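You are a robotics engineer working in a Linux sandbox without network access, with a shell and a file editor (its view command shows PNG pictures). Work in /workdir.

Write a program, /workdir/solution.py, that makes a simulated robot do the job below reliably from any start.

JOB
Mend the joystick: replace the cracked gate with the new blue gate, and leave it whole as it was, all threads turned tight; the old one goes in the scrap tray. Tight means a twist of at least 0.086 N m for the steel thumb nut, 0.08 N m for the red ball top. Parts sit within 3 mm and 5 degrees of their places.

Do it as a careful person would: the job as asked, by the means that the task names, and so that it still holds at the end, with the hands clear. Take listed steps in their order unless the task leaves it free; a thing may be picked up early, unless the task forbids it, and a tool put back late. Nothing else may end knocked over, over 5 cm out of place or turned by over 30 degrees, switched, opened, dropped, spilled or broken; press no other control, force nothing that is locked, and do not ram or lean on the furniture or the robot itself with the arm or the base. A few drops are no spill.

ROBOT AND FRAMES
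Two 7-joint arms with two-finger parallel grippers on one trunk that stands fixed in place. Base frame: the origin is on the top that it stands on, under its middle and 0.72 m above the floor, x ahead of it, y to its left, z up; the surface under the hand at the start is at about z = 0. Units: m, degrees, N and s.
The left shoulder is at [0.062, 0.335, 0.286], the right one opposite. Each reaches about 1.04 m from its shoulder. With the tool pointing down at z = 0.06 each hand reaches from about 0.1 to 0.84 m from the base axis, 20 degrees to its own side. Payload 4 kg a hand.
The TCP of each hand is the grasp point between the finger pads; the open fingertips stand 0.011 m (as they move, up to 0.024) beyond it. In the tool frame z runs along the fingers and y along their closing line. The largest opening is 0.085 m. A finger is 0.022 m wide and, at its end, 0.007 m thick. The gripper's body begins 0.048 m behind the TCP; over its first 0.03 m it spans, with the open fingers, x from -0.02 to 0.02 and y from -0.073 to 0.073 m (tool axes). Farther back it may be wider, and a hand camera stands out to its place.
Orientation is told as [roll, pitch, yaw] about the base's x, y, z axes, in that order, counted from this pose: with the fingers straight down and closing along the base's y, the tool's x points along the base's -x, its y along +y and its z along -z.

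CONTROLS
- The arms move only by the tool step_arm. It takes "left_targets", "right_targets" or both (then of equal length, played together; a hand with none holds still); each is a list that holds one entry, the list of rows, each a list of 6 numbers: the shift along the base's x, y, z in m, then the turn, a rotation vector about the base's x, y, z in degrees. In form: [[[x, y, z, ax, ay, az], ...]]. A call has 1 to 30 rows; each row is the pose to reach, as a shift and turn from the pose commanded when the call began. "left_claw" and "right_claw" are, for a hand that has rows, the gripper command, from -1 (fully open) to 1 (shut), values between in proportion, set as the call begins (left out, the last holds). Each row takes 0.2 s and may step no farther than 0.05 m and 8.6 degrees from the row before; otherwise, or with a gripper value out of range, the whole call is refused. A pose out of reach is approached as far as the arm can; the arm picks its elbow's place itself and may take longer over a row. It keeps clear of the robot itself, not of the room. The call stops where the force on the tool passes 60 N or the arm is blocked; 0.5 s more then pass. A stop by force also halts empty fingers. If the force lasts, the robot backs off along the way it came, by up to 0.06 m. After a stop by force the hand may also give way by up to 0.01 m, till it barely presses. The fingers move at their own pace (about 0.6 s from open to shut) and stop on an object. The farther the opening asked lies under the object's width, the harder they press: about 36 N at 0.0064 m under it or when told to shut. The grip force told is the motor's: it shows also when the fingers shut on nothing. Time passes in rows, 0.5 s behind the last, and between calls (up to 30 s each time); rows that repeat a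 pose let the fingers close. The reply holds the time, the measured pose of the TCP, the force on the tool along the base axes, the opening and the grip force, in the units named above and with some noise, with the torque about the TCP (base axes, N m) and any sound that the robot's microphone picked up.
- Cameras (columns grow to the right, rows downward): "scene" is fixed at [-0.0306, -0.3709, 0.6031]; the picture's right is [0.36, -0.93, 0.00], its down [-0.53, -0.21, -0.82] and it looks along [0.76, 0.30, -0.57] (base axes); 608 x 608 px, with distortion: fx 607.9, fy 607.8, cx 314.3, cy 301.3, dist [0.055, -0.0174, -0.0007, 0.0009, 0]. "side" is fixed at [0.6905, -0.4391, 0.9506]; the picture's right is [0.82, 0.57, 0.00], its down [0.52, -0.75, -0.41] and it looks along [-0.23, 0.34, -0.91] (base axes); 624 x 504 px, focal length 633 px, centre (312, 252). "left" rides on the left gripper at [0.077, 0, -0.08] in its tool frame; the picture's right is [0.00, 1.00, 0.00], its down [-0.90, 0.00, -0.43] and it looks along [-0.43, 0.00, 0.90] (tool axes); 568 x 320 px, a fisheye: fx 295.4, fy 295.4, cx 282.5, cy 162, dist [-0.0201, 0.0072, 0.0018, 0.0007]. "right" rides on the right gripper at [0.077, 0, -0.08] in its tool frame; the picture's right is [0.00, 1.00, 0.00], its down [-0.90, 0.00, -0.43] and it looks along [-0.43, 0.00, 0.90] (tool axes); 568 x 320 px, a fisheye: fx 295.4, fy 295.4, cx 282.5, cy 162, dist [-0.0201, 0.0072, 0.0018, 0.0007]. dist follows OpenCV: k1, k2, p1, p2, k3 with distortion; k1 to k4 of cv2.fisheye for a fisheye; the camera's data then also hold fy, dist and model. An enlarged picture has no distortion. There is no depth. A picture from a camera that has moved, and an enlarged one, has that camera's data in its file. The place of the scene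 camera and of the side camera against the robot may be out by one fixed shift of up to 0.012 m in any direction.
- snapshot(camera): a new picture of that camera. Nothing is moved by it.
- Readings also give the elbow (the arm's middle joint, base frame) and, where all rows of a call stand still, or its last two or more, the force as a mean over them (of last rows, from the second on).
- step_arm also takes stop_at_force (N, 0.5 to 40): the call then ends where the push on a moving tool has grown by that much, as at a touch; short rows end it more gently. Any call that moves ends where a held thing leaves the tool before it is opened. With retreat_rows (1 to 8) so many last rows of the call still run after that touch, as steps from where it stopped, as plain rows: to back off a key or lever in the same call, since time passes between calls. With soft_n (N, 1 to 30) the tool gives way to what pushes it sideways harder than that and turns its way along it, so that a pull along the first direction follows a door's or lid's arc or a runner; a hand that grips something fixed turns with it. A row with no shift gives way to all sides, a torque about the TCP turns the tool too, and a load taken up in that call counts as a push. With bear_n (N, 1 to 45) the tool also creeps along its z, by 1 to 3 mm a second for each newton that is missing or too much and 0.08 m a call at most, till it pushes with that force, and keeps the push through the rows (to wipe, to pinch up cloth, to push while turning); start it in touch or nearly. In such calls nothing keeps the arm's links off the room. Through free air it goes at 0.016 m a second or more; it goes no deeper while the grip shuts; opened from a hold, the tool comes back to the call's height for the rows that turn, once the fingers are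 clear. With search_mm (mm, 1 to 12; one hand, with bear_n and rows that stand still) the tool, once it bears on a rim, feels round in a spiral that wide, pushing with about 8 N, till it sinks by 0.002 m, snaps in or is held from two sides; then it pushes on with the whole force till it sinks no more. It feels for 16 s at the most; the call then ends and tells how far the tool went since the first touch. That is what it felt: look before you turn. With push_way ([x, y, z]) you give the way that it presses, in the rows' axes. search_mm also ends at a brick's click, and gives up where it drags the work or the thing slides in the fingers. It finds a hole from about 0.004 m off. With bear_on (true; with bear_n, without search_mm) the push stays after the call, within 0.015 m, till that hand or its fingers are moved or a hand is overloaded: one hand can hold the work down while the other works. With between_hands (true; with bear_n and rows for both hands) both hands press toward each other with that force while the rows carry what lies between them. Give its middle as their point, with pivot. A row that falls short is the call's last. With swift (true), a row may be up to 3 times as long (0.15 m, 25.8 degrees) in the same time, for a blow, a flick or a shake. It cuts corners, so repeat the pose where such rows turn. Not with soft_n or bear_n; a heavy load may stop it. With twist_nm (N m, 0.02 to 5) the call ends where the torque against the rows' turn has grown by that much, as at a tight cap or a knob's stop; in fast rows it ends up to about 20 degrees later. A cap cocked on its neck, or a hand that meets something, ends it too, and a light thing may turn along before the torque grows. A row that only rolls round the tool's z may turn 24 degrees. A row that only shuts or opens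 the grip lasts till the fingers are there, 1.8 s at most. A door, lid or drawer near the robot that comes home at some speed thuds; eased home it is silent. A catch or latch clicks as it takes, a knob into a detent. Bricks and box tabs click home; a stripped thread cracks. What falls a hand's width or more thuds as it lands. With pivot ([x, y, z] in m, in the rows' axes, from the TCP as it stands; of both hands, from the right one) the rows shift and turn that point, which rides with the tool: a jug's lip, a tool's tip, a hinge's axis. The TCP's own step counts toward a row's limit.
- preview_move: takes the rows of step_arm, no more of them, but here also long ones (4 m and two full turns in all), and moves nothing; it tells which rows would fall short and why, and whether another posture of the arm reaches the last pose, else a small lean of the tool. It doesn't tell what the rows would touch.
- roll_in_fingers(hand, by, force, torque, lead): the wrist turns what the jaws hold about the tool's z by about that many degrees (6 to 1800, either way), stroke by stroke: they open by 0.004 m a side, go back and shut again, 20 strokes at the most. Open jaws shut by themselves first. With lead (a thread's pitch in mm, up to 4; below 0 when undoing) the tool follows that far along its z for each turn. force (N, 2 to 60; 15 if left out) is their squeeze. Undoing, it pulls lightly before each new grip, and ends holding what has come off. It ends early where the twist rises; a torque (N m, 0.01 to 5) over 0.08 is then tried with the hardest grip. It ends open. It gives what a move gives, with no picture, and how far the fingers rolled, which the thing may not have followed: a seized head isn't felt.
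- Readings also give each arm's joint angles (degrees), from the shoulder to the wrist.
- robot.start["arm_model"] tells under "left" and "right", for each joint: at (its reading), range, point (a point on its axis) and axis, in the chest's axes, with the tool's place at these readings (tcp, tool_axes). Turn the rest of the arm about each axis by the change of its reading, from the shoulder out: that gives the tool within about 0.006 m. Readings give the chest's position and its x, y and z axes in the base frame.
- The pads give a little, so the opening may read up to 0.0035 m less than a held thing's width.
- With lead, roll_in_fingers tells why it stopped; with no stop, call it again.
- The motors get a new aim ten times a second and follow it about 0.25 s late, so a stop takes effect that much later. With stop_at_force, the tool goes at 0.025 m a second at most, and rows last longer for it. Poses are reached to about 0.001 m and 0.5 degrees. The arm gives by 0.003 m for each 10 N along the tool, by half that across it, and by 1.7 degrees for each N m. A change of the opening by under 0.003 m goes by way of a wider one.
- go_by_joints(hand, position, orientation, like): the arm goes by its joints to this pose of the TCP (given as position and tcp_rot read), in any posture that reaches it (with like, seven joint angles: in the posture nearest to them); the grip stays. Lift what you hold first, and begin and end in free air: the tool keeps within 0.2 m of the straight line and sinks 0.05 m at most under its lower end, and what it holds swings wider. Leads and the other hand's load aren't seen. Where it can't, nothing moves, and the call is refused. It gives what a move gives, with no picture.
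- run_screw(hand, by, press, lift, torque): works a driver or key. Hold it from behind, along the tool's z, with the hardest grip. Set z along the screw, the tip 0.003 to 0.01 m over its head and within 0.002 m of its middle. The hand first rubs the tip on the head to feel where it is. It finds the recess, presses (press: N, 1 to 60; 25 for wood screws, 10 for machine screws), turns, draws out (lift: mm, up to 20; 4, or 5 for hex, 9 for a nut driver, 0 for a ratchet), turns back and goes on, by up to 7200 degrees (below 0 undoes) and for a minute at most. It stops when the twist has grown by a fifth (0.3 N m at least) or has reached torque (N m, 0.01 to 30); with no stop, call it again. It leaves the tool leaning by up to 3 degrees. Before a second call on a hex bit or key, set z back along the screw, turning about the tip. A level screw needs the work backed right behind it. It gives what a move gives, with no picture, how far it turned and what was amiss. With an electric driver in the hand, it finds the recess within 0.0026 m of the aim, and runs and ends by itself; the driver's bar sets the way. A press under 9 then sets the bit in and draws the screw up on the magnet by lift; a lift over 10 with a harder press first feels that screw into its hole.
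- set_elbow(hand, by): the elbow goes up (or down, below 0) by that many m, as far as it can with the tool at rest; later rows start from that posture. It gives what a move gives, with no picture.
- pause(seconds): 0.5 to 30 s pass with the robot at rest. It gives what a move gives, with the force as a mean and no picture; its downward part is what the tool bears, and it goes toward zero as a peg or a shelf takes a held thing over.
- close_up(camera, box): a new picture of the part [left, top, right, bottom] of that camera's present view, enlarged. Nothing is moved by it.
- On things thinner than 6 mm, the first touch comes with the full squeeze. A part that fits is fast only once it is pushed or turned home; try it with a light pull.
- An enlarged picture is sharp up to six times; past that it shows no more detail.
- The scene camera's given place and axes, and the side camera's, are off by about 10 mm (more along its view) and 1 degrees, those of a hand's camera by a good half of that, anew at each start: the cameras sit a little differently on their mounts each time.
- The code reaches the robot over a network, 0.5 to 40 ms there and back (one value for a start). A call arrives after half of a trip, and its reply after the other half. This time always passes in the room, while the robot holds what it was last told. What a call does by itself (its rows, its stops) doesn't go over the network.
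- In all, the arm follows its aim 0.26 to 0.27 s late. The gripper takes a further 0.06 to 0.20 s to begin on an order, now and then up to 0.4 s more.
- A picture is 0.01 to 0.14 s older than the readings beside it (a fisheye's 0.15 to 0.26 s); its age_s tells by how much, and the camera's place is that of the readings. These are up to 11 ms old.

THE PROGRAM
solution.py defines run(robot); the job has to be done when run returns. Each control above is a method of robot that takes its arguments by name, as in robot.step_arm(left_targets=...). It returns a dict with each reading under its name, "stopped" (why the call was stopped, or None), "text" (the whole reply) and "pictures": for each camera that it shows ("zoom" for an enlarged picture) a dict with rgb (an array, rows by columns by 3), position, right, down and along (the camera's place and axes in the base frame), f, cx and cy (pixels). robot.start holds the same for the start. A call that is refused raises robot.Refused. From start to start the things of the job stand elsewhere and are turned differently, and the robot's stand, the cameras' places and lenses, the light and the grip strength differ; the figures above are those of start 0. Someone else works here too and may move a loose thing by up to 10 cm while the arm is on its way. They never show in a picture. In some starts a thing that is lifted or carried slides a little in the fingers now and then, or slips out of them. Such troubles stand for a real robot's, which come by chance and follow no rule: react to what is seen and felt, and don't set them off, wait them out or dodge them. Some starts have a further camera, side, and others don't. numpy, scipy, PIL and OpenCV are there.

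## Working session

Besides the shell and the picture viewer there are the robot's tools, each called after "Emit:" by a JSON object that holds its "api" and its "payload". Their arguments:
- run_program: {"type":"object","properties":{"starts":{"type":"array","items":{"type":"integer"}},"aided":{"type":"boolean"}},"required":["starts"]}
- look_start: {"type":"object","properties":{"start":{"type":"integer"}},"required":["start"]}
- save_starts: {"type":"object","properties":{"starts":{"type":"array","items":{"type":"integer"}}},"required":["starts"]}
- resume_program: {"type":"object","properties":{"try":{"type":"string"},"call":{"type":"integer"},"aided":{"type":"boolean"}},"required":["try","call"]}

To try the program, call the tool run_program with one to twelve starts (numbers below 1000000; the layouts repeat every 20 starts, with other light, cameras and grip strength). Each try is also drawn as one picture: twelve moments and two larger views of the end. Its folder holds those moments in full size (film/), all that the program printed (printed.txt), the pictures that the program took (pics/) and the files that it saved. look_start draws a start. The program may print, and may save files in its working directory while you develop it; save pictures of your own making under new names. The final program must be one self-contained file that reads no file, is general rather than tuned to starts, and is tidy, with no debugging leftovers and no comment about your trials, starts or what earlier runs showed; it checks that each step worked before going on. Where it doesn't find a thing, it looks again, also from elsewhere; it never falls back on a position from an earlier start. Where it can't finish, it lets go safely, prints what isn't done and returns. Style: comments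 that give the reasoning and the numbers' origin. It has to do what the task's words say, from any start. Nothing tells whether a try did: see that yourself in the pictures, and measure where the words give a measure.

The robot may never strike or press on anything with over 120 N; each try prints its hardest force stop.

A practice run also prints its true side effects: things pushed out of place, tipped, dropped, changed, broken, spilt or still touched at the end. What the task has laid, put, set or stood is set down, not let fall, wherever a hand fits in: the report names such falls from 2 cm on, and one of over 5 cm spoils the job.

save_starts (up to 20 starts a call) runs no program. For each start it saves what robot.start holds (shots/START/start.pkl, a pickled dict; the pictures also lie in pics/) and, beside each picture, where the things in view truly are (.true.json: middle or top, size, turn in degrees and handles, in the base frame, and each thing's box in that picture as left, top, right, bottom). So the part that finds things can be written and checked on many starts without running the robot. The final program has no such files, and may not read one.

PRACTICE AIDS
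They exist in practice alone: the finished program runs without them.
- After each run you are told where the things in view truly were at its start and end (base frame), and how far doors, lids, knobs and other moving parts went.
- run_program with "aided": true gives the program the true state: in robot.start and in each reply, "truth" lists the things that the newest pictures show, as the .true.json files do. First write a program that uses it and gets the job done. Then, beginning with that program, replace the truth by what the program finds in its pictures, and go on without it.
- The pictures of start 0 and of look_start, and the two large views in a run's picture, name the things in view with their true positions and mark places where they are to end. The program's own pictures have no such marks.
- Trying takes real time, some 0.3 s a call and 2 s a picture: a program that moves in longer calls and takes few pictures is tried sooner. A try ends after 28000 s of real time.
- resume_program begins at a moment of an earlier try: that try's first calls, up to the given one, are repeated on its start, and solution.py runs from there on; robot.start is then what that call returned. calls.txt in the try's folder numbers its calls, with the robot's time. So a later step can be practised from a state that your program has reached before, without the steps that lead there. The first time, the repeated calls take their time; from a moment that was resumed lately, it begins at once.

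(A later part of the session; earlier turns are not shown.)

```bash
cd /workdir; wc -l dev/*.py; cat dev/mk.sh; cat dev/head.py dev/dbg.py dev/arm.py
```

```text
   177 dev/arm.py
    22 dev/dbg.py
    13 dev/e1.py
   190 dev/e2.py
   240 dev/e3.py
    58 dev/head.py
   657 dev/job.py
    18 dev/l1.py
     8 dev/off.py
   210 dev/see.py
    66 dev/t1.py
    16 dev/t2.py
    34 dev/t3.py
    12 dev/t4.py
    23 dev/t5.py
     9 dev/t6.py
    18 dev/t7.py
    12 dev/t8.py
    17 dev/t9.py
   198 dev/things.py
    26 dev/v0.py
    65 dev/x0.py
  2089 total
cd /workdir; cat dev/head.py dev/dbg.py dev/arm.py dev/see.py dev/things.py dev/job.py > solution.py; python3 -m pyflakes solution.py 2>/dev/null; python3 -c "import ast;ast.parse(open('solution.py').read())"
"""Mend the joystick: take the stack apart, scrap the cracked gate, and rebuild it on the blue one.

The right arm does all of it, since the left one doesn't reach the shaft. Everything is found
with that hand's camera, whose mounting error is first measured on the joystick's own buttons.
Lengths are in metres and angles in degrees.
"""

import itertools

import cv2
import numpy as np
from scipy.ndimage import gaussian_filter, gaussian_filter1d, maximum_filter
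from scipy.optimize import least_squares
from scipy.spatial.transform import Rotation as Rot

# The robot, from its data sheet and its arm model.
FULL_OPENING = 0.0853
SHOULDER = np.array([0.06, -0.33, 0.286])
WRIST_BEHIND_TCP, WRIST_REACH = 0.3095, 0.726  # at that reach the elbow is still a little bent
CAMERA_AT, CAMERA_ALONG = np.array([0.077, 0, -0.08]), np.array([-0.43, 0, 0.903])

# The kit's dimensions. Heights count from the table top. The case's frame has its origin on the
# shaft, x towards the buttons and y along the studs; the board's has x along its length.
BOARD_Z, RAIL_Z, TRAY_FLOOR_Z, WELL_Z, CASE_Z = 0.007, 0.015, 0.0135, 0.037, 0.05
STUD_TOP_Z, SHAFT_TOP_Z = 0.064, 0.092
BUTTON_Z, BUTTON_RADIUS = 0.056, 0.013
BUTTONS = np.array([[x / 1000, y / 1000, BUTTON_Z] for x, y in
                    [(88, 26), (127, 35), (166, 35), (88, -14), (127, -5), (166, -5)]])
BUTTON_COLOURS = [(0.9, 0.1, 0.1), (0.9, 0.7, 0.1), (0.1, 0.6, 0.2)] + [(1, 1, 1)] * 3
STUDS = np.array([[0, -0.04], [0, 0.04]])
BALL_CENTRE_Z, BALL_RADIUS = 0.0975, 0.0175
NUT_TOP_Z, BORE_RADIUS = 0.065, 0.00285
THREAD_TURNS = 6  # from first bite to seat, for the nuts and the ball alike

# At this height of the TCP, fingertips and load pass 15 mm or more over the stack.
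TRAVEL_Z = 0.155

# Parts of the hand camera's picture that are enlarged: its middle, the free place to the left of
# a held plate, and the space between the fingers.
MIDDLE, BESIDE_LOAD, FINGERS = [164, 40, 404, 280], [23, 40, 263, 280], [164, 80, 404, 320]


class Unfinished(Exception):
    """A step did not work."""


def wrap(angle, period=360.0):
    return (angle + period / 2) % period - period / 2


def unit(vector):
    return vector / max(np.linalg.norm(vector), 1e-12)


def up(height):
    return np.array([0.0, 0.0, height])


import pickle as _pickle, time as _time
_log=open('log.txt','w'); _n=[0]
def log(*a): _log.write(' '.join(map(str,a))+'\n'); _log.flush()
def _extra(r):
    return ' | '.join(l for l in r['text'].split('\n') if not l.startswith(('t:','left_','right_','chest','right joints allow','left joints allow'))).replace('(right hand): the force on the tool changed by as much as was asked','FORCE').replace("; the commanded pose now lies on the row's line, as far along as the tool got",'')
_truth={}
def trace(a,rows,width,options):
    r=a.reply; h=a.side
    o={k:v for k,v in options.items() if 'claw' not in k} if isinstance(options,dict) else options
    m='' if rows is None else f"{len(rows)}x{np.round(rows[-1,:3]*1000,1).tolist()}{'/%.0f'%np.linalg.norm(rows[-1,3:]) if rows[-1,3:].any() else ''}"
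    log(f"""  t={r['t']:.1f} {m} {'' if width is None else 'w%.1f'%(width*1000)} {o or ''} -> {np.round(a.position*1000,1).tolist()} {r[h+'_tcp_rot']} F={r.get(h+'_mean force',r[h+'_force'])} Tz={r[h+'_ft_torque'][2]} o={r[h+'_opening']*1000:.1f} g={r[h+'_finger_force']} j7={a.read("joint angles")[6]}""",_extra(r))
    seen={}
    for t in r.get('truth',[]):
        if 'centre' not in t or 'shirt' in t['name']: continue
        k=t['name']; seen[k]=seen.get(k,0)+1; k+=str(seen[k]); v=(t['centre'],t.get('yaw'),t.get('tilt'))
        if _truth.get(k)!=v: log('        true',k,*v); _truth[k]=v
def keep(job,reply,box):
    import inspect as _i
    _n[0]+=1; n='p%03d_%s_%s'%(_n[0],_i.stack()[2].function,job.held.name.split()[0] if job.held else '')
    p=dict(reply['pictures']['right' if box is None else 'zoom']); cv2.imwrite(n+'.png',p.pop('rgb')[...,::-1]); arm=job.arm
    p.update(tcp=arm.position,rot=arm.read('tcp_rot'),truth=reply.get('truth'),opening=arm.opening,mount=job.mount,case=job.case,held=job.held and job.held.name,grasp=job.grasp)
    _pickle.dump(p,open(n+'.pkl','wb')); log('  pic',n)
# --------------------------------------------------------------------------- the arm

def attitude(yaw, lean=0.0):
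    """Turn from the fingers-down pose; a positive lean raises the camera's side of the hand."""
    return Rot.from_euler("yz", [lean, yaw], degrees=True)


def tool_axes(rot):
    return rot.as_matrix() @ np.diag([-1.0, 1.0, -1.0])


def tip_length(width):
    """How far the fingertips stand beyond the TCP: 11 mm when open, 24 mm when shut.

    In between they swing on links of 57.5 mm that start 37 mm out of line."""
    return 0.011 + np.sqrt(0.0575 ** 2 - (0.037 - (FULL_OPENING - width) / 2) ** 2) - 0.044


def tcp_for_tips(point, yaw, lean, width):
    """The TCP's place that puts the fingertips at a point; of leaning ones, their low corner."""
    return point - tool_axes(attitude(yaw, lean)) @ [-0.011 if lean else 0, 0, tip_length(width)]


def tcp_for_view(point, yaw, lean):
    """The TCP's place at travel height from which a point is in the middle of the picture."""
    axes = tool_axes(attitude(yaw, lean))
    eye, along = axes @ CAMERA_AT, axes @ CAMERA_ALONG
    return point - eye - along * (point[2] - TRAVEL_Z - eye[2]) / along[2]


def within_reach(tcp, yaw, lean):
    wrist = tcp - WRIST_BEHIND_TCP * tool_axes(attitude(yaw, lean))[:, 2]
    return np.linalg.norm(wrist - SHOULDER, axis=-1) < WRIST_REACH


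def outward_yaw(point):
    """The yaw that turns the camera away from the shoulder. Joint 7 is then in mid range."""
    return np.degrees(np.arctan2(point[1] - SHOULDER[1], point[0] - SHOULDER[0])) - 180


def wrist_yaw(yaw, point):
    """The same direction, told within the one turn that joint 7 has at that point."""
    return outward_yaw(point) + wrap(yaw - outward_yaw(point))


class Arm:
    """Absolute moves for one arm. Rows count from the commanded pose, so that is tracked here.

    The yaw is kept unwrapped, because joint 7 has ends and the short way round may be barred."""

    def __init__(self, robot, side):
        self.robot, self.side = robot, side
        self.reply = robot.start
        self.yaw, self.lean = self.read("tcp_rot")[2], 0.0
        self.load = None  # the width of what the fingers hold
        self.adopt_measured()

    def read(self, name):
        return np.array(self.reply[f"{self.side}_{name}"], float)

    @property
    def position(self):
        return self.read("position")

    @property
    def rot(self):
        return Rot.from_euler("xyz", self.read("tcp_rot"), degrees=True)

    @property
    def opening(self):
        return float(self.read("opening"))

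    def adopt_measured(self):
        self.aim, self.aim_rot, self.landings = self.position, self.rot, 1
        self.yaw += wrap(self.read("tcp_rot")[2] - self.yaw)

    def note_landing(self):
        """In free air a move ends about 0.6 mm from its aim, anew each time. So the mean of the
        landings since the last contact tells where the commanded pose really is."""
        self.landings = min(self.landings + 1, 12)
        self.aim = self.aim + (self.position - self.aim) / self.landings

    def check_load(self):
        # The pads give by up to 3.5 mm; fingers that are further shut have lost their load.
        if self.load and self.opening < self.load - 0.004:
            self.load = None
            raise Unfinished("it slipped out of the fingers")

    def play(self, rows, width=None, **options):
        """One step_arm call; True if it ran to its last row."""
        rows = np.array(rows, float)
        if width is not None:
            options[f"{self.side}_claw"] = float(np.clip(1 - 2 * width / FULL_OPENING, -1, 1))
            self.load = None
        self.reply = self.robot.step_arm(**{f"{self.side}_targets": [rows.tolist()]}, **options)
        trace(self, rows, width, options)  #DEV
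        whole = not self.reply["stopped"] and "out of reach" not in self.reply["text"]
        shift, turn = rows[-1, :3], rows[-1, 3:]
        if whole:
            self.aim = self.aim + shift
            self.aim_rot = Rot.from_rotvec(turn, degrees=True) * self.aim_rot
        elif "on the row's line" in self.reply["text"] and not turn.any():
            self.aim = self.aim + unit(shift) * (unit(shift) @ (self.position - self.aim))
            self.landings = 0
        else:
            self.adopt_measured()
        if "bear_n" in options:
            self.aim[2], self.landings = self.position[2], 0
        self.check_load()
        return whole

    def move(self, to, yaw=None, lean=None, width=None, step=0.04, rest=0, **options):
        """Straight to a pose; without yaw and lean the hand keeps its attitude. With stop_at_force
        it returns False at a touch; any other move that ends early is a failure."""
        to, turning = np.array(to, float), yaw is not None
        begin = np.array([self.yaw, self.lean])
        end = np.array([yaw, lean]) if turning else begin
        origin, offset = self.aim, attitude(*begin).inv() * self.aim_rot
        # 7.5 degrees a row leave room under the limit of 8.6 for righting a small tilt.
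        count = int(np.ceil(max(1, np.linalg.norm(to - origin) / step, np.abs(end - begin).sum() / 7.5,
                                np.degrees(offset.magnitude()) * turning)))
        for shares in np.array_split(np.arange(1, count + 1) / count, np.ceil(count / 26)):
            rows = []
            for s in shares:
                rot = attitude(*(begin + s * (end - begin))) * offset ** (1 - s)
                turn = (rot * self.aim_rot.inv()).as_rotvec(degrees=True) if turning else np.zeros(3)
                rows.append([*(origin + s * (to - origin) - self.aim), *turn])
            self.yaw, self.lean = begin + shares[-1] * (end - begin)
            if not self.play(rows + rows[-1:] * rest, width, **options):
                self.lean = self.read("tcp_rot")[1] if turning else self.lean
                if "stop_at_force" in options:
                    return False
                raise Unfinished(f"the arm stopped short ({self.reply['stopped'] or 'out of reach'})")
        return True

    def feel_to(self, to, force=4, step=0.005):
        """Slowly to a place; False where something is touched on the way. The forces stay under
        the 5 N or so at which the case begins to slide."""
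        return self.move(to, step=step, stop_at_force=force)

    def roll(self, degrees, pace=23.0, **options):
        """Turn about the fingers' axis, clockwise from above if positive; returns the angle made."""
        begin, count = self.yaw, max(1, int(np.ceil(abs(degrees) / pace)))
        for steps in np.array_split(np.full(count, degrees / count), np.ceil(count / 30)):
            axis, yaw, wrist = tool_axes(self.aim_rot)[:, 2], self.yaw, self.read("joint angles")[6]
            self.yaw -= steps.sum()
            whole = False
            try:
                whole = self.play([[0, 0, 0, *(axis * angle)] for angle in steps.cumsum()], **options)
            finally:
                if not whole:
                    # Joint 7 tells roughly how far the hand got, the tool's yaw then exactly.
                    rough = yaw + self.read("joint angles")[6] - wrist
                    self.yaw = rough + wrap(self.read("tcp_rot")[2] - rough)
            if not whole:
                break
        return begin - self.yaw

    def fingers(self, width):
        self.play([np.zeros(6)], width)

    def wait(self):
        self.reply = self.robot.pause(seconds=0.5)
        self.check_load()

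    def by_joints(self, position, yaw, lean):
        """To a pose in the elbow-up posture, with joint 7 where the unwrapped yaw puts it."""
        outward = outward_yaw(position)
        self.reply = self.robot.go_by_joints(
            hand=self.side, position=position.tolist(),
            orientation=attitude(yaw, lean).as_euler("xyz", degrees=True).tolist(),
            like=[outward + 180, 35.0, 0.0, 65.0, 0.0, 80.0, yaw - outward])
        trace(self, None, None, "joints")  #DEV
        self.yaw, self.lean = yaw, lean
        self.adopt_measured()
```

```bash
cd /workdir; cat dev/see.py
```

```text
# --------------------------------------------------------------------------- pictures

class View:
    """One picture of the hand's camera, with the geometry that relates it to the room."""

    def __init__(self, picture, mount):
        self.picture = picture
        self.rgb = picture["rgb"].astype(np.float32)
        self.focal = np.array([picture["f"], picture.get("fy", picture["f"])])
        self.middle = np.array([picture["cx"], picture["cy"]])
        self.fisheye = picture["dist"] if picture.get("model") == "fisheye" else None
        u, _, vt = np.linalg.svd(np.column_stack([picture[k] for k in ("right", "down", "along")]))
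        self.given_axes = u @ vt
        self.remount(mount)

    def remount(self, mount):
        """Correct the given camera pose by a shift and a turn, both in the camera's own axes."""
        self.eye = self.picture["position"] + self.given_axes @ mount[:3]
        self.axes = self.given_axes @ Rot.from_rotvec(mount[3:]).as_matrix()

    def project(self, points):
        q = (np.asarray(points) - self.eye) @ self.axes
        if self.fisheye is None:
            return q[..., :2] / q[..., 2:] * self.focal + self.middle
        radius = np.hypot(q[..., 0], q[..., 1]) + 1e-12
        angle = np.arctan2(radius, q[..., 2])
        bent = angle * np.polyval([*self.fisheye[::-1], 1], angle ** 2)
        return q[..., :2] * (bent / radius)[..., None] * self.focal + self.middle

    def sample(self, points):
        """The colours seen at a grid of points; black outside the picture."""
        pixels = self.project(points).astype(np.float32)
        return cv2.remap(self.rgb, pixels[..., 0], pixels[..., 1], cv2.INTER_LINEAR)

    def pixels_per_metre(self, point):
        return self.focal[0] / np.linalg.norm(point - self.eye)

    def ball_outline(self, centre, radius):
        """The circle on a sphere along which the lines of sight graze it."""
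        sight = centre - self.eye
        share = radius / np.linalg.norm(sight)
        across = unit(np.cross(self.axes[:, 1], sight))
        ring = np.outer(RING[:, 0], across) + np.outer(RING[:, 1], np.cross(across, unit(sight)))
        return centre - sight * share ** 2 + radius * np.sqrt(1 - share ** 2) * ring


RING = np.array([[np.cos(a), np.sin(a), 0] for a in np.linspace(0, 2 * np.pi, 48, endpoint=False)])


def place(pose, points):
    """Points given in the frame of a level pose (x, y, yaw), in the base frame."""
    return attitude(pose[2]).apply(points) + [pose[0], pose[1], 0]


def local(pose, points):
    """The other way round: the x and the y of points in the frame of a level pose."""
    spun = ((points[..., :2] - pose[:2]) @ [1, 1j]) * np.exp(-1j * np.radians(pose[2]))
    return np.array([spun.real, spun.imag])


def grid(centre, half, z, cell):
    """Points on a level plane: x grows with the column, y with the row."""
    xs, ys = (c + np.arange(-h, h + cell / 2, cell) for c, h in zip(centre, half))
    return np.stack([*np.meshgrid(xs, ys), np.full((len(ys), len(xs)), z)], axis=-1)


def edge_offsets(image, curve, reach):
    """For each point of a closed curve: its outward normal, how far along it the edge lies, and
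    how steep that is. A plain image must fall outwards; a colour image may change any way."""
    tangents = np.roll(curve, -1, axis=0) - np.roll(curve, 1, axis=0)
    normals = tangents[:, ::-1] * [1, -1] / np.linalg.norm(tangents, axis=1, keepdims=True)
    normals *= np.sign(np.sum((curve - curve.mean(axis=0)) * normals))
    steps = np.arange(-reach - 3, reach + 3.01, 0.25)
    probes = (curve[:, None] + normals[:, None] * steps[:, None]).astype(np.float32)
    profiles = cv2.remap(image, probes[..., 0], probes[..., 1], cv2.INTER_LINEAR,
                         borderMode=cv2.BORDER_REPLICATE)
    slopes = gaussian_filter1d(profiles, 3, order=1, axis=1)[:, 11:-11] * 4
    slopes = -slopes if slopes.ndim == 2 else np.linalg.norm(slopes, axis=2)
    rows, best = np.arange(len(curve)), slopes[:, 1:-1].argmax(axis=1) + 1
    before, peak, after = (slopes[rows, best + i] for i in (-1, 0, 1))
    vertex = np.clip((before - after) / np.minimum(before - 2 * peak + after, -1e-9), -2, 2) / 8
    inside = ((curve > 2) & (curve < np.array(image.shape[1::-1]) - 3)).all(axis=1)
    return normals, steps[11:-11][best] + vertex, peak * inside


def fit_outline(draw, guess, spread, reaches, close=0.6):
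    """Fit parameters so that the curves which draw() returns, as (image, pixels), lie on edges.

    Spread is how far each parameter is expected to be off, reaches are the search widths in
    pixels, round by round. Returns the parameters and the share of points that agree."""
    guess, spread = np.array(guess, float), np.array(spread, float)
    x = guess.copy()
    for reach in reaches:
        curves = draw(x)
        found = [edge_offsets(image, curve, reach) for image, curve in curves]
        normals, offsets, steep = (np.concatenate(column) for column in zip(*found))
        pixels = np.concatenate([curve for _, curve in curves])
        moved = [np.concatenate([curve for _, curve in draw(x + nudge / 100)])
                 for nudge in np.diag(spread)]
        slope = np.column_stack([((m - pixels) * normals).sum(axis=1) * 100 for m in moved])
        seen = steep > max(1.0, 0.15 * np.percentile(steep, 75))  # grain alone gives about 1
        weights = seen.astype(float)
        for _ in range(8):
            weighted = slope.T * weights
            step = np.linalg.solve(weighted @ slope + 0.25 * np.eye(len(x)),
                                   weighted @ offsets + 0.25 * (guess - x) / spread)
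            misses = np.abs(offsets - slope @ step)
            scale = max(0.15, 1.5 * np.median(misses[seen])) if seen.any() else 1.0
            weights = seen / (1 + (misses / scale) ** 2)
        x += step * spread
    return x, float(np.mean(seen & (misses < close)))


def find_disc(view, image, outline, reaches):
    """The pixel at the middle of a round mark near this outline, or None if it isn't clear."""
    curve = view.project(outline)
    middle = view.project(outline.mean(axis=0))
    x, share = fit_outline(lambda x: [(image, middle + x[:2] + (curve - middle) * x[2])],
                           [0, 0, 1], [5, 5, 0.2], reaches)
    return middle + x[:2] if share > 0.8 and abs(x[2] - 1) < 0.2 else None


# Tints are in per cent of the brightness, so that shade doesn't move an edge. The 30 keeps the
# grain in black places from counting as colour.

def redness(rgb):
    return 100 * (rgb[..., 0] - rgb[..., 1:].max(axis=-1)) / (rgb.max(axis=-1) + 30)


def blueness(rgb):
    return 100 * (rgb[..., 2] - rgb[..., 0]) / (rgb.max(axis=-1) + 30)


def yellowness(rgb):
    return 100 * (rgb[..., :2].min(axis=-1) - rgb[..., 2]) / (rgb.max(axis=-1) + 30)


def best_match(image, stamp, turns):
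    """Where and how turned a stamp fits a level image best: score, column, row, turn."""
    size = len(stamp)
    padded = cv2.copyMakeBorder(image, *[size // 2] * 4, cv2.BORDER_REPLICATE)
    best = (-1.0, 0, 0, 0.0)
    for turn in turns:
        spin = cv2.getRotationMatrix2D((size // 2, size // 2), -turn, 1)
        scores = cv2.matchTemplate(padded, cv2.warpAffine(stamp, spin, (size, size)),
                                   cv2.TM_CCOEFF_NORMED)
        _, score, _, (column, row) = cv2.minMaxLoc(scores)
        best = max(best, (score, column, row, float(turn)))
    return best


# --------------------------------------------------------------------------- the case

def spot_case(view, around, half):
    """A rough pose of the case from the pattern of its six buttons, or None."""
    cell, middle = 0.002, BUTTONS.mean(axis=0) * [1, 1, 0]
    marks = grid(middle, (0.064, 0.064), BUTTON_Z, cell)
    stamp = np.zeros(marks.shape, np.float32)
    for button, colour in zip(BUTTONS, BUTTON_COLOURS):
        stamp[np.linalg.norm(marks - button, axis=-1) < BUTTON_RADIUS] = colour
    points = grid(around, half, BUTTON_Z, cell)
    # Only what stands out of its surroundings is kept, so that the pale board doesn't count.
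    image = cv2.morphologyEx(view.sample(points), cv2.MORPH_TOPHAT, np.ones((19, 19), np.uint8))
    score, column, row, turn = best_match(image, stamp, range(-180, 180, 4))
    if score < 0.5:
        return None
    return np.array([*(points[row, column] - attitude(turn).apply(middle))[:2], turn])


def see_buttons(view, pose, reach):
    """Pairs of a button's place on the case and the pixel where it is seen."""
    bright, pairs = view.rgb.max(axis=2), []
    for button in BUTTONS:
        outline = place(pose, button + BUTTON_RADIUS * RING)
        wide = reach * view.pixels_per_metre(outline[0])
        pixel = find_disc(view, bright, outline, [max(wide, 2), max(wide / 2, 2), 1.5])
        if pixel is not None:
            pairs.append((button, pixel))
    return pairs


def see_stack(view, pose):
    """The same for the ball and the nuts' bores, which tie the buttons to the shaft."""
    ball = np.array([0, 0, BALL_CENTRE_Z])
    marks = [(ball, redness(view.rgb), view.ball_outline(place(pose, ball), BALL_RADIUS), 4)]
    for stud in STUDS:
        bore = np.array([*stud, NUT_TOP_Z])
        marks.append((bore, -view.rgb.max(axis=2), place(pose, bore + BORE_RADIUS * RING), 2))
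    pairs = [(point, find_disc(view, image, outline, [reach, 1.5]))
             for point, image, outline, reach in marks]
    return [(point, pixel) for point, pixel in pairs if pixel is not None]


def adjust(sightings, pose, mount, free_mount):
    """Bundle adjustment of the case's pose, and of the camera's mount if that is free, over
    (view, pairs). Returns pose, mount and the typical miss in pixels."""
    def misses(x):
        errors = []
        for view, pairs in sightings:
            view.remount(x[3:] if free_mount else mount)
            points, pixels = map(np.array, zip(*pairs))
            errors.append((view.project(place(x[:3], points)) - pixels).ravel())
        return np.concatenate(errors)

    guess = np.concatenate([pose, mount if free_mount else []])
    scale = np.array([0.001, 0.001, 0.5] + [0.001] * 3 + [0.005] * 3)[:len(guess)]
    x = least_squares(misses, guess, loss="soft_l1", f_scale=0.2, x_scale=scale).x
    return x[:3], x[3:] if free_mount else mount, float(np.percentile(np.abs(misses(x)), 80))
```

```bash
cd /workdir; cat dev/things.py
```

```text
# --------------------------------------------------------------------------- loose things

def circle(radius):
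    return RING[:, :2] * radius


def oblong(width, length, corner=0.002):
    """Points along a rectangle's sides, short of its rounded corners; anticlockwise as a circle's."""
    corners = np.array([[-1, -1], [1, -1], [1, 1], [-1, 1]]) * [width / 2, length / 2]
    return np.concatenate([np.linspace(a + unit(b - a) * corner, b - unit(b - a) * corner, 24)
                           for a, b in zip(corners, np.roll(corners, -1, axis=0))])


def outward(outline):
    tangents = np.roll(outline, -1, axis=0) - np.roll(outline, 1, axis=0)
    return tangents[:, ::-1] * [1, -1] / np.linalg.norm(tangents, axis=1, keepdims=True)


class Thing:
    """Something that lies about. Its origin is the middle of its underside.

    Each edge is (outline, low, high, side): a wall between two heights, facing out (1) or into
    a hole (-1). A thing with a tint is seen by that colour, and must show it. It counts as found
    where the share `needs` of its edges is seen; the rest may be hidden, or lost in shadow."""

    def __init__(self, name, size, edges=(), tint=None, needs=0.55):
        self.name, self.size, self.edges = name, np.array(size), edges
        self.tint, self.needs = tint, needs
        self.round = bool(size[0] == size[1])
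        self.at, self.yaw = None, 0.0

    def lay(self, at, yaw):
        self.at, self.yaw = np.array(at, float), yaw
        return self

    @property
    def pose(self):
        return np.array([*self.at[:2], self.yaw])

    def distance(self, points):
        """How far points are from it, seen from above; below 0 within it."""
        x, y = np.abs(local(self.pose, points))
        if self.round:
            return np.hypot(x, y) - self.size[0] / 2
        return np.maximum(x - self.size[0] / 2, y - self.size[1] / 2)

    def curves(self, view, at, rot):
        """Where its edges show: of a wall that faces the camera the foot, else the top."""
        if self.name == "ball top":
            centre = at + rot.apply([0, 0, self.edges[0][2]])
            return [view.project(view.ball_outline(centre, BALL_RADIUS))]
        eye, curves = rot.inv().apply(view.eye - at)[:2], []
        for outline, low, high, side in self.edges:
            facing = side * np.sum((eye - outline) * outward(outline), axis=1) > 0
            points = np.column_stack([outline, np.where(facing, low, high)])
            curves.append(view.project(at + rot.apply(points)))
        return curves

    def fit(self, view, posed, guesses, spread, reach):
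        """Fit its edges, from the guess that lies best on the picture's; posed(x) gives its place
        and turn for the parameters x. Returns these and the share of the edges that agree."""
        images = [view.rgb if self.tint is None else side * self.tint(view.rgb)
                  for *_, side in self.edges]
        scale = view.pixels_per_metre(posed(guesses[0])[0])

        def draw(x):
            return list(zip(images, self.curves(view, *posed(x))))

        def support(x):
            steep = np.concatenate([edge_offsets(*curve, 1)[2] for curve in draw(x)]).clip(0)
            return np.mean(steep / (steep + 4))

        # The machined parts match their outlines to 0.4 mm; the tray and the board have soft edges.
        close = max(0.7, scale * (0.0004 if isinstance(self, Part) else 0.0015))
        return fit_outline(draw, max(guesses, key=support), spread,
                           [max(reach * scale * share, 1.5) for share in (1, 0.7, 0.4, 0.2)], close)

    def has_its_colour(self, view, at, yaw):
        if self.tint is None:
            return True
        inside = np.column_stack([oblong(*self.size[:2] * 0.7), np.zeros(96)])
        points = at + attitude(yaw).apply(inside) + [0, 0, self.size[2] / 2]
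        return np.median(self.tint(view.sample(points[None]))) > 35

    def candidates(self, view, around, half, z, count):
        """Level poses at a height where the directions of the picture's edges best match its own."""
        cell = float(np.clip(self.size[1] / 60, 0.001, 0.004))
        points = grid(around, half, z + self.edges[0][2], cell)
        image = view.sample(points)
        image = image if self.tint is None else self.tint(image)[..., None]
        gy, gx = np.gradient(gaussian_filter(image, (0.8, 0.8, 0)), axis=(0, 1))
        # Doubled angles ignore which side is brighter; weak edges count less, strong ones alike.
        field = ((gx + 1j * gy) ** 2).sum(axis=2) / ((gx ** 2 + gy ** 2).sum(axis=2) + 4.0 ** 2)
        outlines = [edge[0] for edge in self.edges if edge[2] == self.edges[0][2]]
        marks = np.concatenate(outlines) @ [1, 1j] / cell
        normals = np.concatenate([outward(outline) for outline in outlines]) @ [1, 1j]
        radius = int(np.abs(marks).max()) + 2
        turns, scores = [0] if self.round else np.arange(-90, 90, 2.0), []
        for turn in turns:
            spin = np.exp(1j * np.radians(turn))
            stamp = np.zeros((2 * radius + 1,) * 2, complex)
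            spots = np.round(marks * spin) + radius * (1 + 1j)
            np.add.at(stamp, (spots.imag.astype(int), spots.real.astype(int)), (normals * spin) ** 2)
            scores.append(sum(cv2.filter2D(part(field).astype(np.float32), -1, part(stamp),
                                           borderType=cv2.BORDER_CONSTANT)
                              for part in (np.real, np.imag)) / len(marks))
        best, turn_at = np.max(scores, axis=0), np.argmax(scores, axis=0)
        peaks = np.argwhere((best == maximum_filter(best, 9)) & (best > 0.15))
        peaks = sorted(map(tuple, peaks), key=lambda peak: -best[peak])[:count]
        return [(points[peak], turns[turn_at[peak]]) for peak in peaks]

    def search(self, view, around, half, levels, floor):
        """Where it may lie in this picture, the likeliest first: (share, place, yaw) each.

        It is sought at each of the levels; floor(point) tells how high it would really rest."""
        def posed(x):
            return x[:3], attitude(x[3]) * Rot.from_rotvec([*x[4:], 0], degrees=True)

        found, reach = [], float(np.clip(self.size[1] / 25, 0.0015, 0.006))
        for level in levels:
            for point, yaw in self.candidates(view, around, half, level, 5):
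                z, sight = floor(point), point - view.eye
                guess = np.array([*(point + sight * (z - level) / sight[2])[:2], z, yaw, 0, 0])
                x, share = self.fit(view, posed, [guess], [reach, reach, 2e-5, 3, 0.01, 0.01], reach)
                if share < self.needs and not self.round:
                    # It may lie aslant, across a rail or the board's edge.
                    x, share = self.fit(view, posed, [guess], [reach, reach, 0.002, 3, 2, 2], reach)
                    share -= 0.05
                if self.has_its_colour(view, x[:3], x[3]):
                    found.append((share, x[:3], x[3]))
        return sorted(found, key=lambda sighting: -sighting[0])


class Part(Thing):
    """A part of the stack. Its seat is in the case's frame, and its entry is the height of the
    tip that it must go over. It is gripped where it has the given width, with the fingertips
    `hold` over its underside: as deep as what it rests on allows."""

    def __init__(self, name, size, edges, seat, entry, width, hold, pitch=0.0, **looks):
        super().__init__(name, size, edges, **looks)
        self.seat, self.entry, self.pitch = np.array(seat), entry, pitch
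        self.width, self.hold = width, hold
        self.on_stack = True

    @property
    def drop_height(self):
        """How high its underside is when it has slid on as far as it goes without turning."""
        return self.seat[2] + THREAD_TURNS * self.pitch


def finger_room(part):
    """The floor space of a part with the open fingers round it, up to the case's height."""
    return np.array([part.width + 0.044, max(part.size[1], 0.04)])


def plate(name, size, hole, seat_z, hold, tint=None):
    # The bevel takes 0.2 mm off each side. Only in the clear plate do the stud holes show well.
    edges = [(oblong(size[0] - 0.0004, size[1] - 0.0004), 0, size[2], 1), (circle(hole), 0, size[2], -1)]
    if tint is None:
        edges += [(circle(0.0033)[::2] + stud, 0, size[2], -1) for stud in STUDS]
    return Part(name, size, edges, (0, 0, seat_z), STUD_TOP_Z, size[0], hold, tint=tint)


def gate(name, tint):
    return plate(name, (0.054, 0.1, 0.01), 0.0105, WELL_Z, 0.0018, tint)


def gate_cover():
    return plate("gate cover", (0.058, 0.106, 0.006), 0.0097, 0.047, 0.001)


def thumb_nut(name, stud):
    edges = [(circle(0.00925), 0.012, 0.012, 1), (circle(BORE_RADIUS), 0.012, 0.012, -1)]
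    return Part(name, (0.02, 0.02, 0.012), edges, (*stud, 0.053), STUD_TOP_Z, 0.02, 0.0026,
                pitch=0.0008, needs=0.8)


def dust_sleeve():
    edges = [(circle(0.0075), 0.028, 0.028, 1), (circle(0.005), 0.028, 0.028, -1),
             (circle(0.016), 0, 0.002, 1)]
    return Part("dust sleeve", (0.032, 0.032, 0.028), edges, (0, 0, 0.053), SHAFT_TOP_Z, 0.0155, 0.0105)


def ball_top():
    edges = [(circle(BALL_RADIUS), 0.0145, 0.0145, 1)]
    return Part("ball top", (0.035, 0.035, 0.032), edges, (0, 0, 0.083), SHAFT_TOP_Z, 0.035, 0.0047,
                pitch=0.001, tint=redness)


def scrap_tray():
    return Thing("scrap tray", (0.1, 0.14, 0.025), [(oblong(0.098, 0.137, 0.01), 0.005, 0.025, 1)],
                 tint=redness, needs=0.7)


def repair_board():
    return Thing("board", (0.6, 0.3, BOARD_Z), [(oblong(0.6, 0.3, 0.01), 0, BOARD_Z, 1)], needs=0.68)
```

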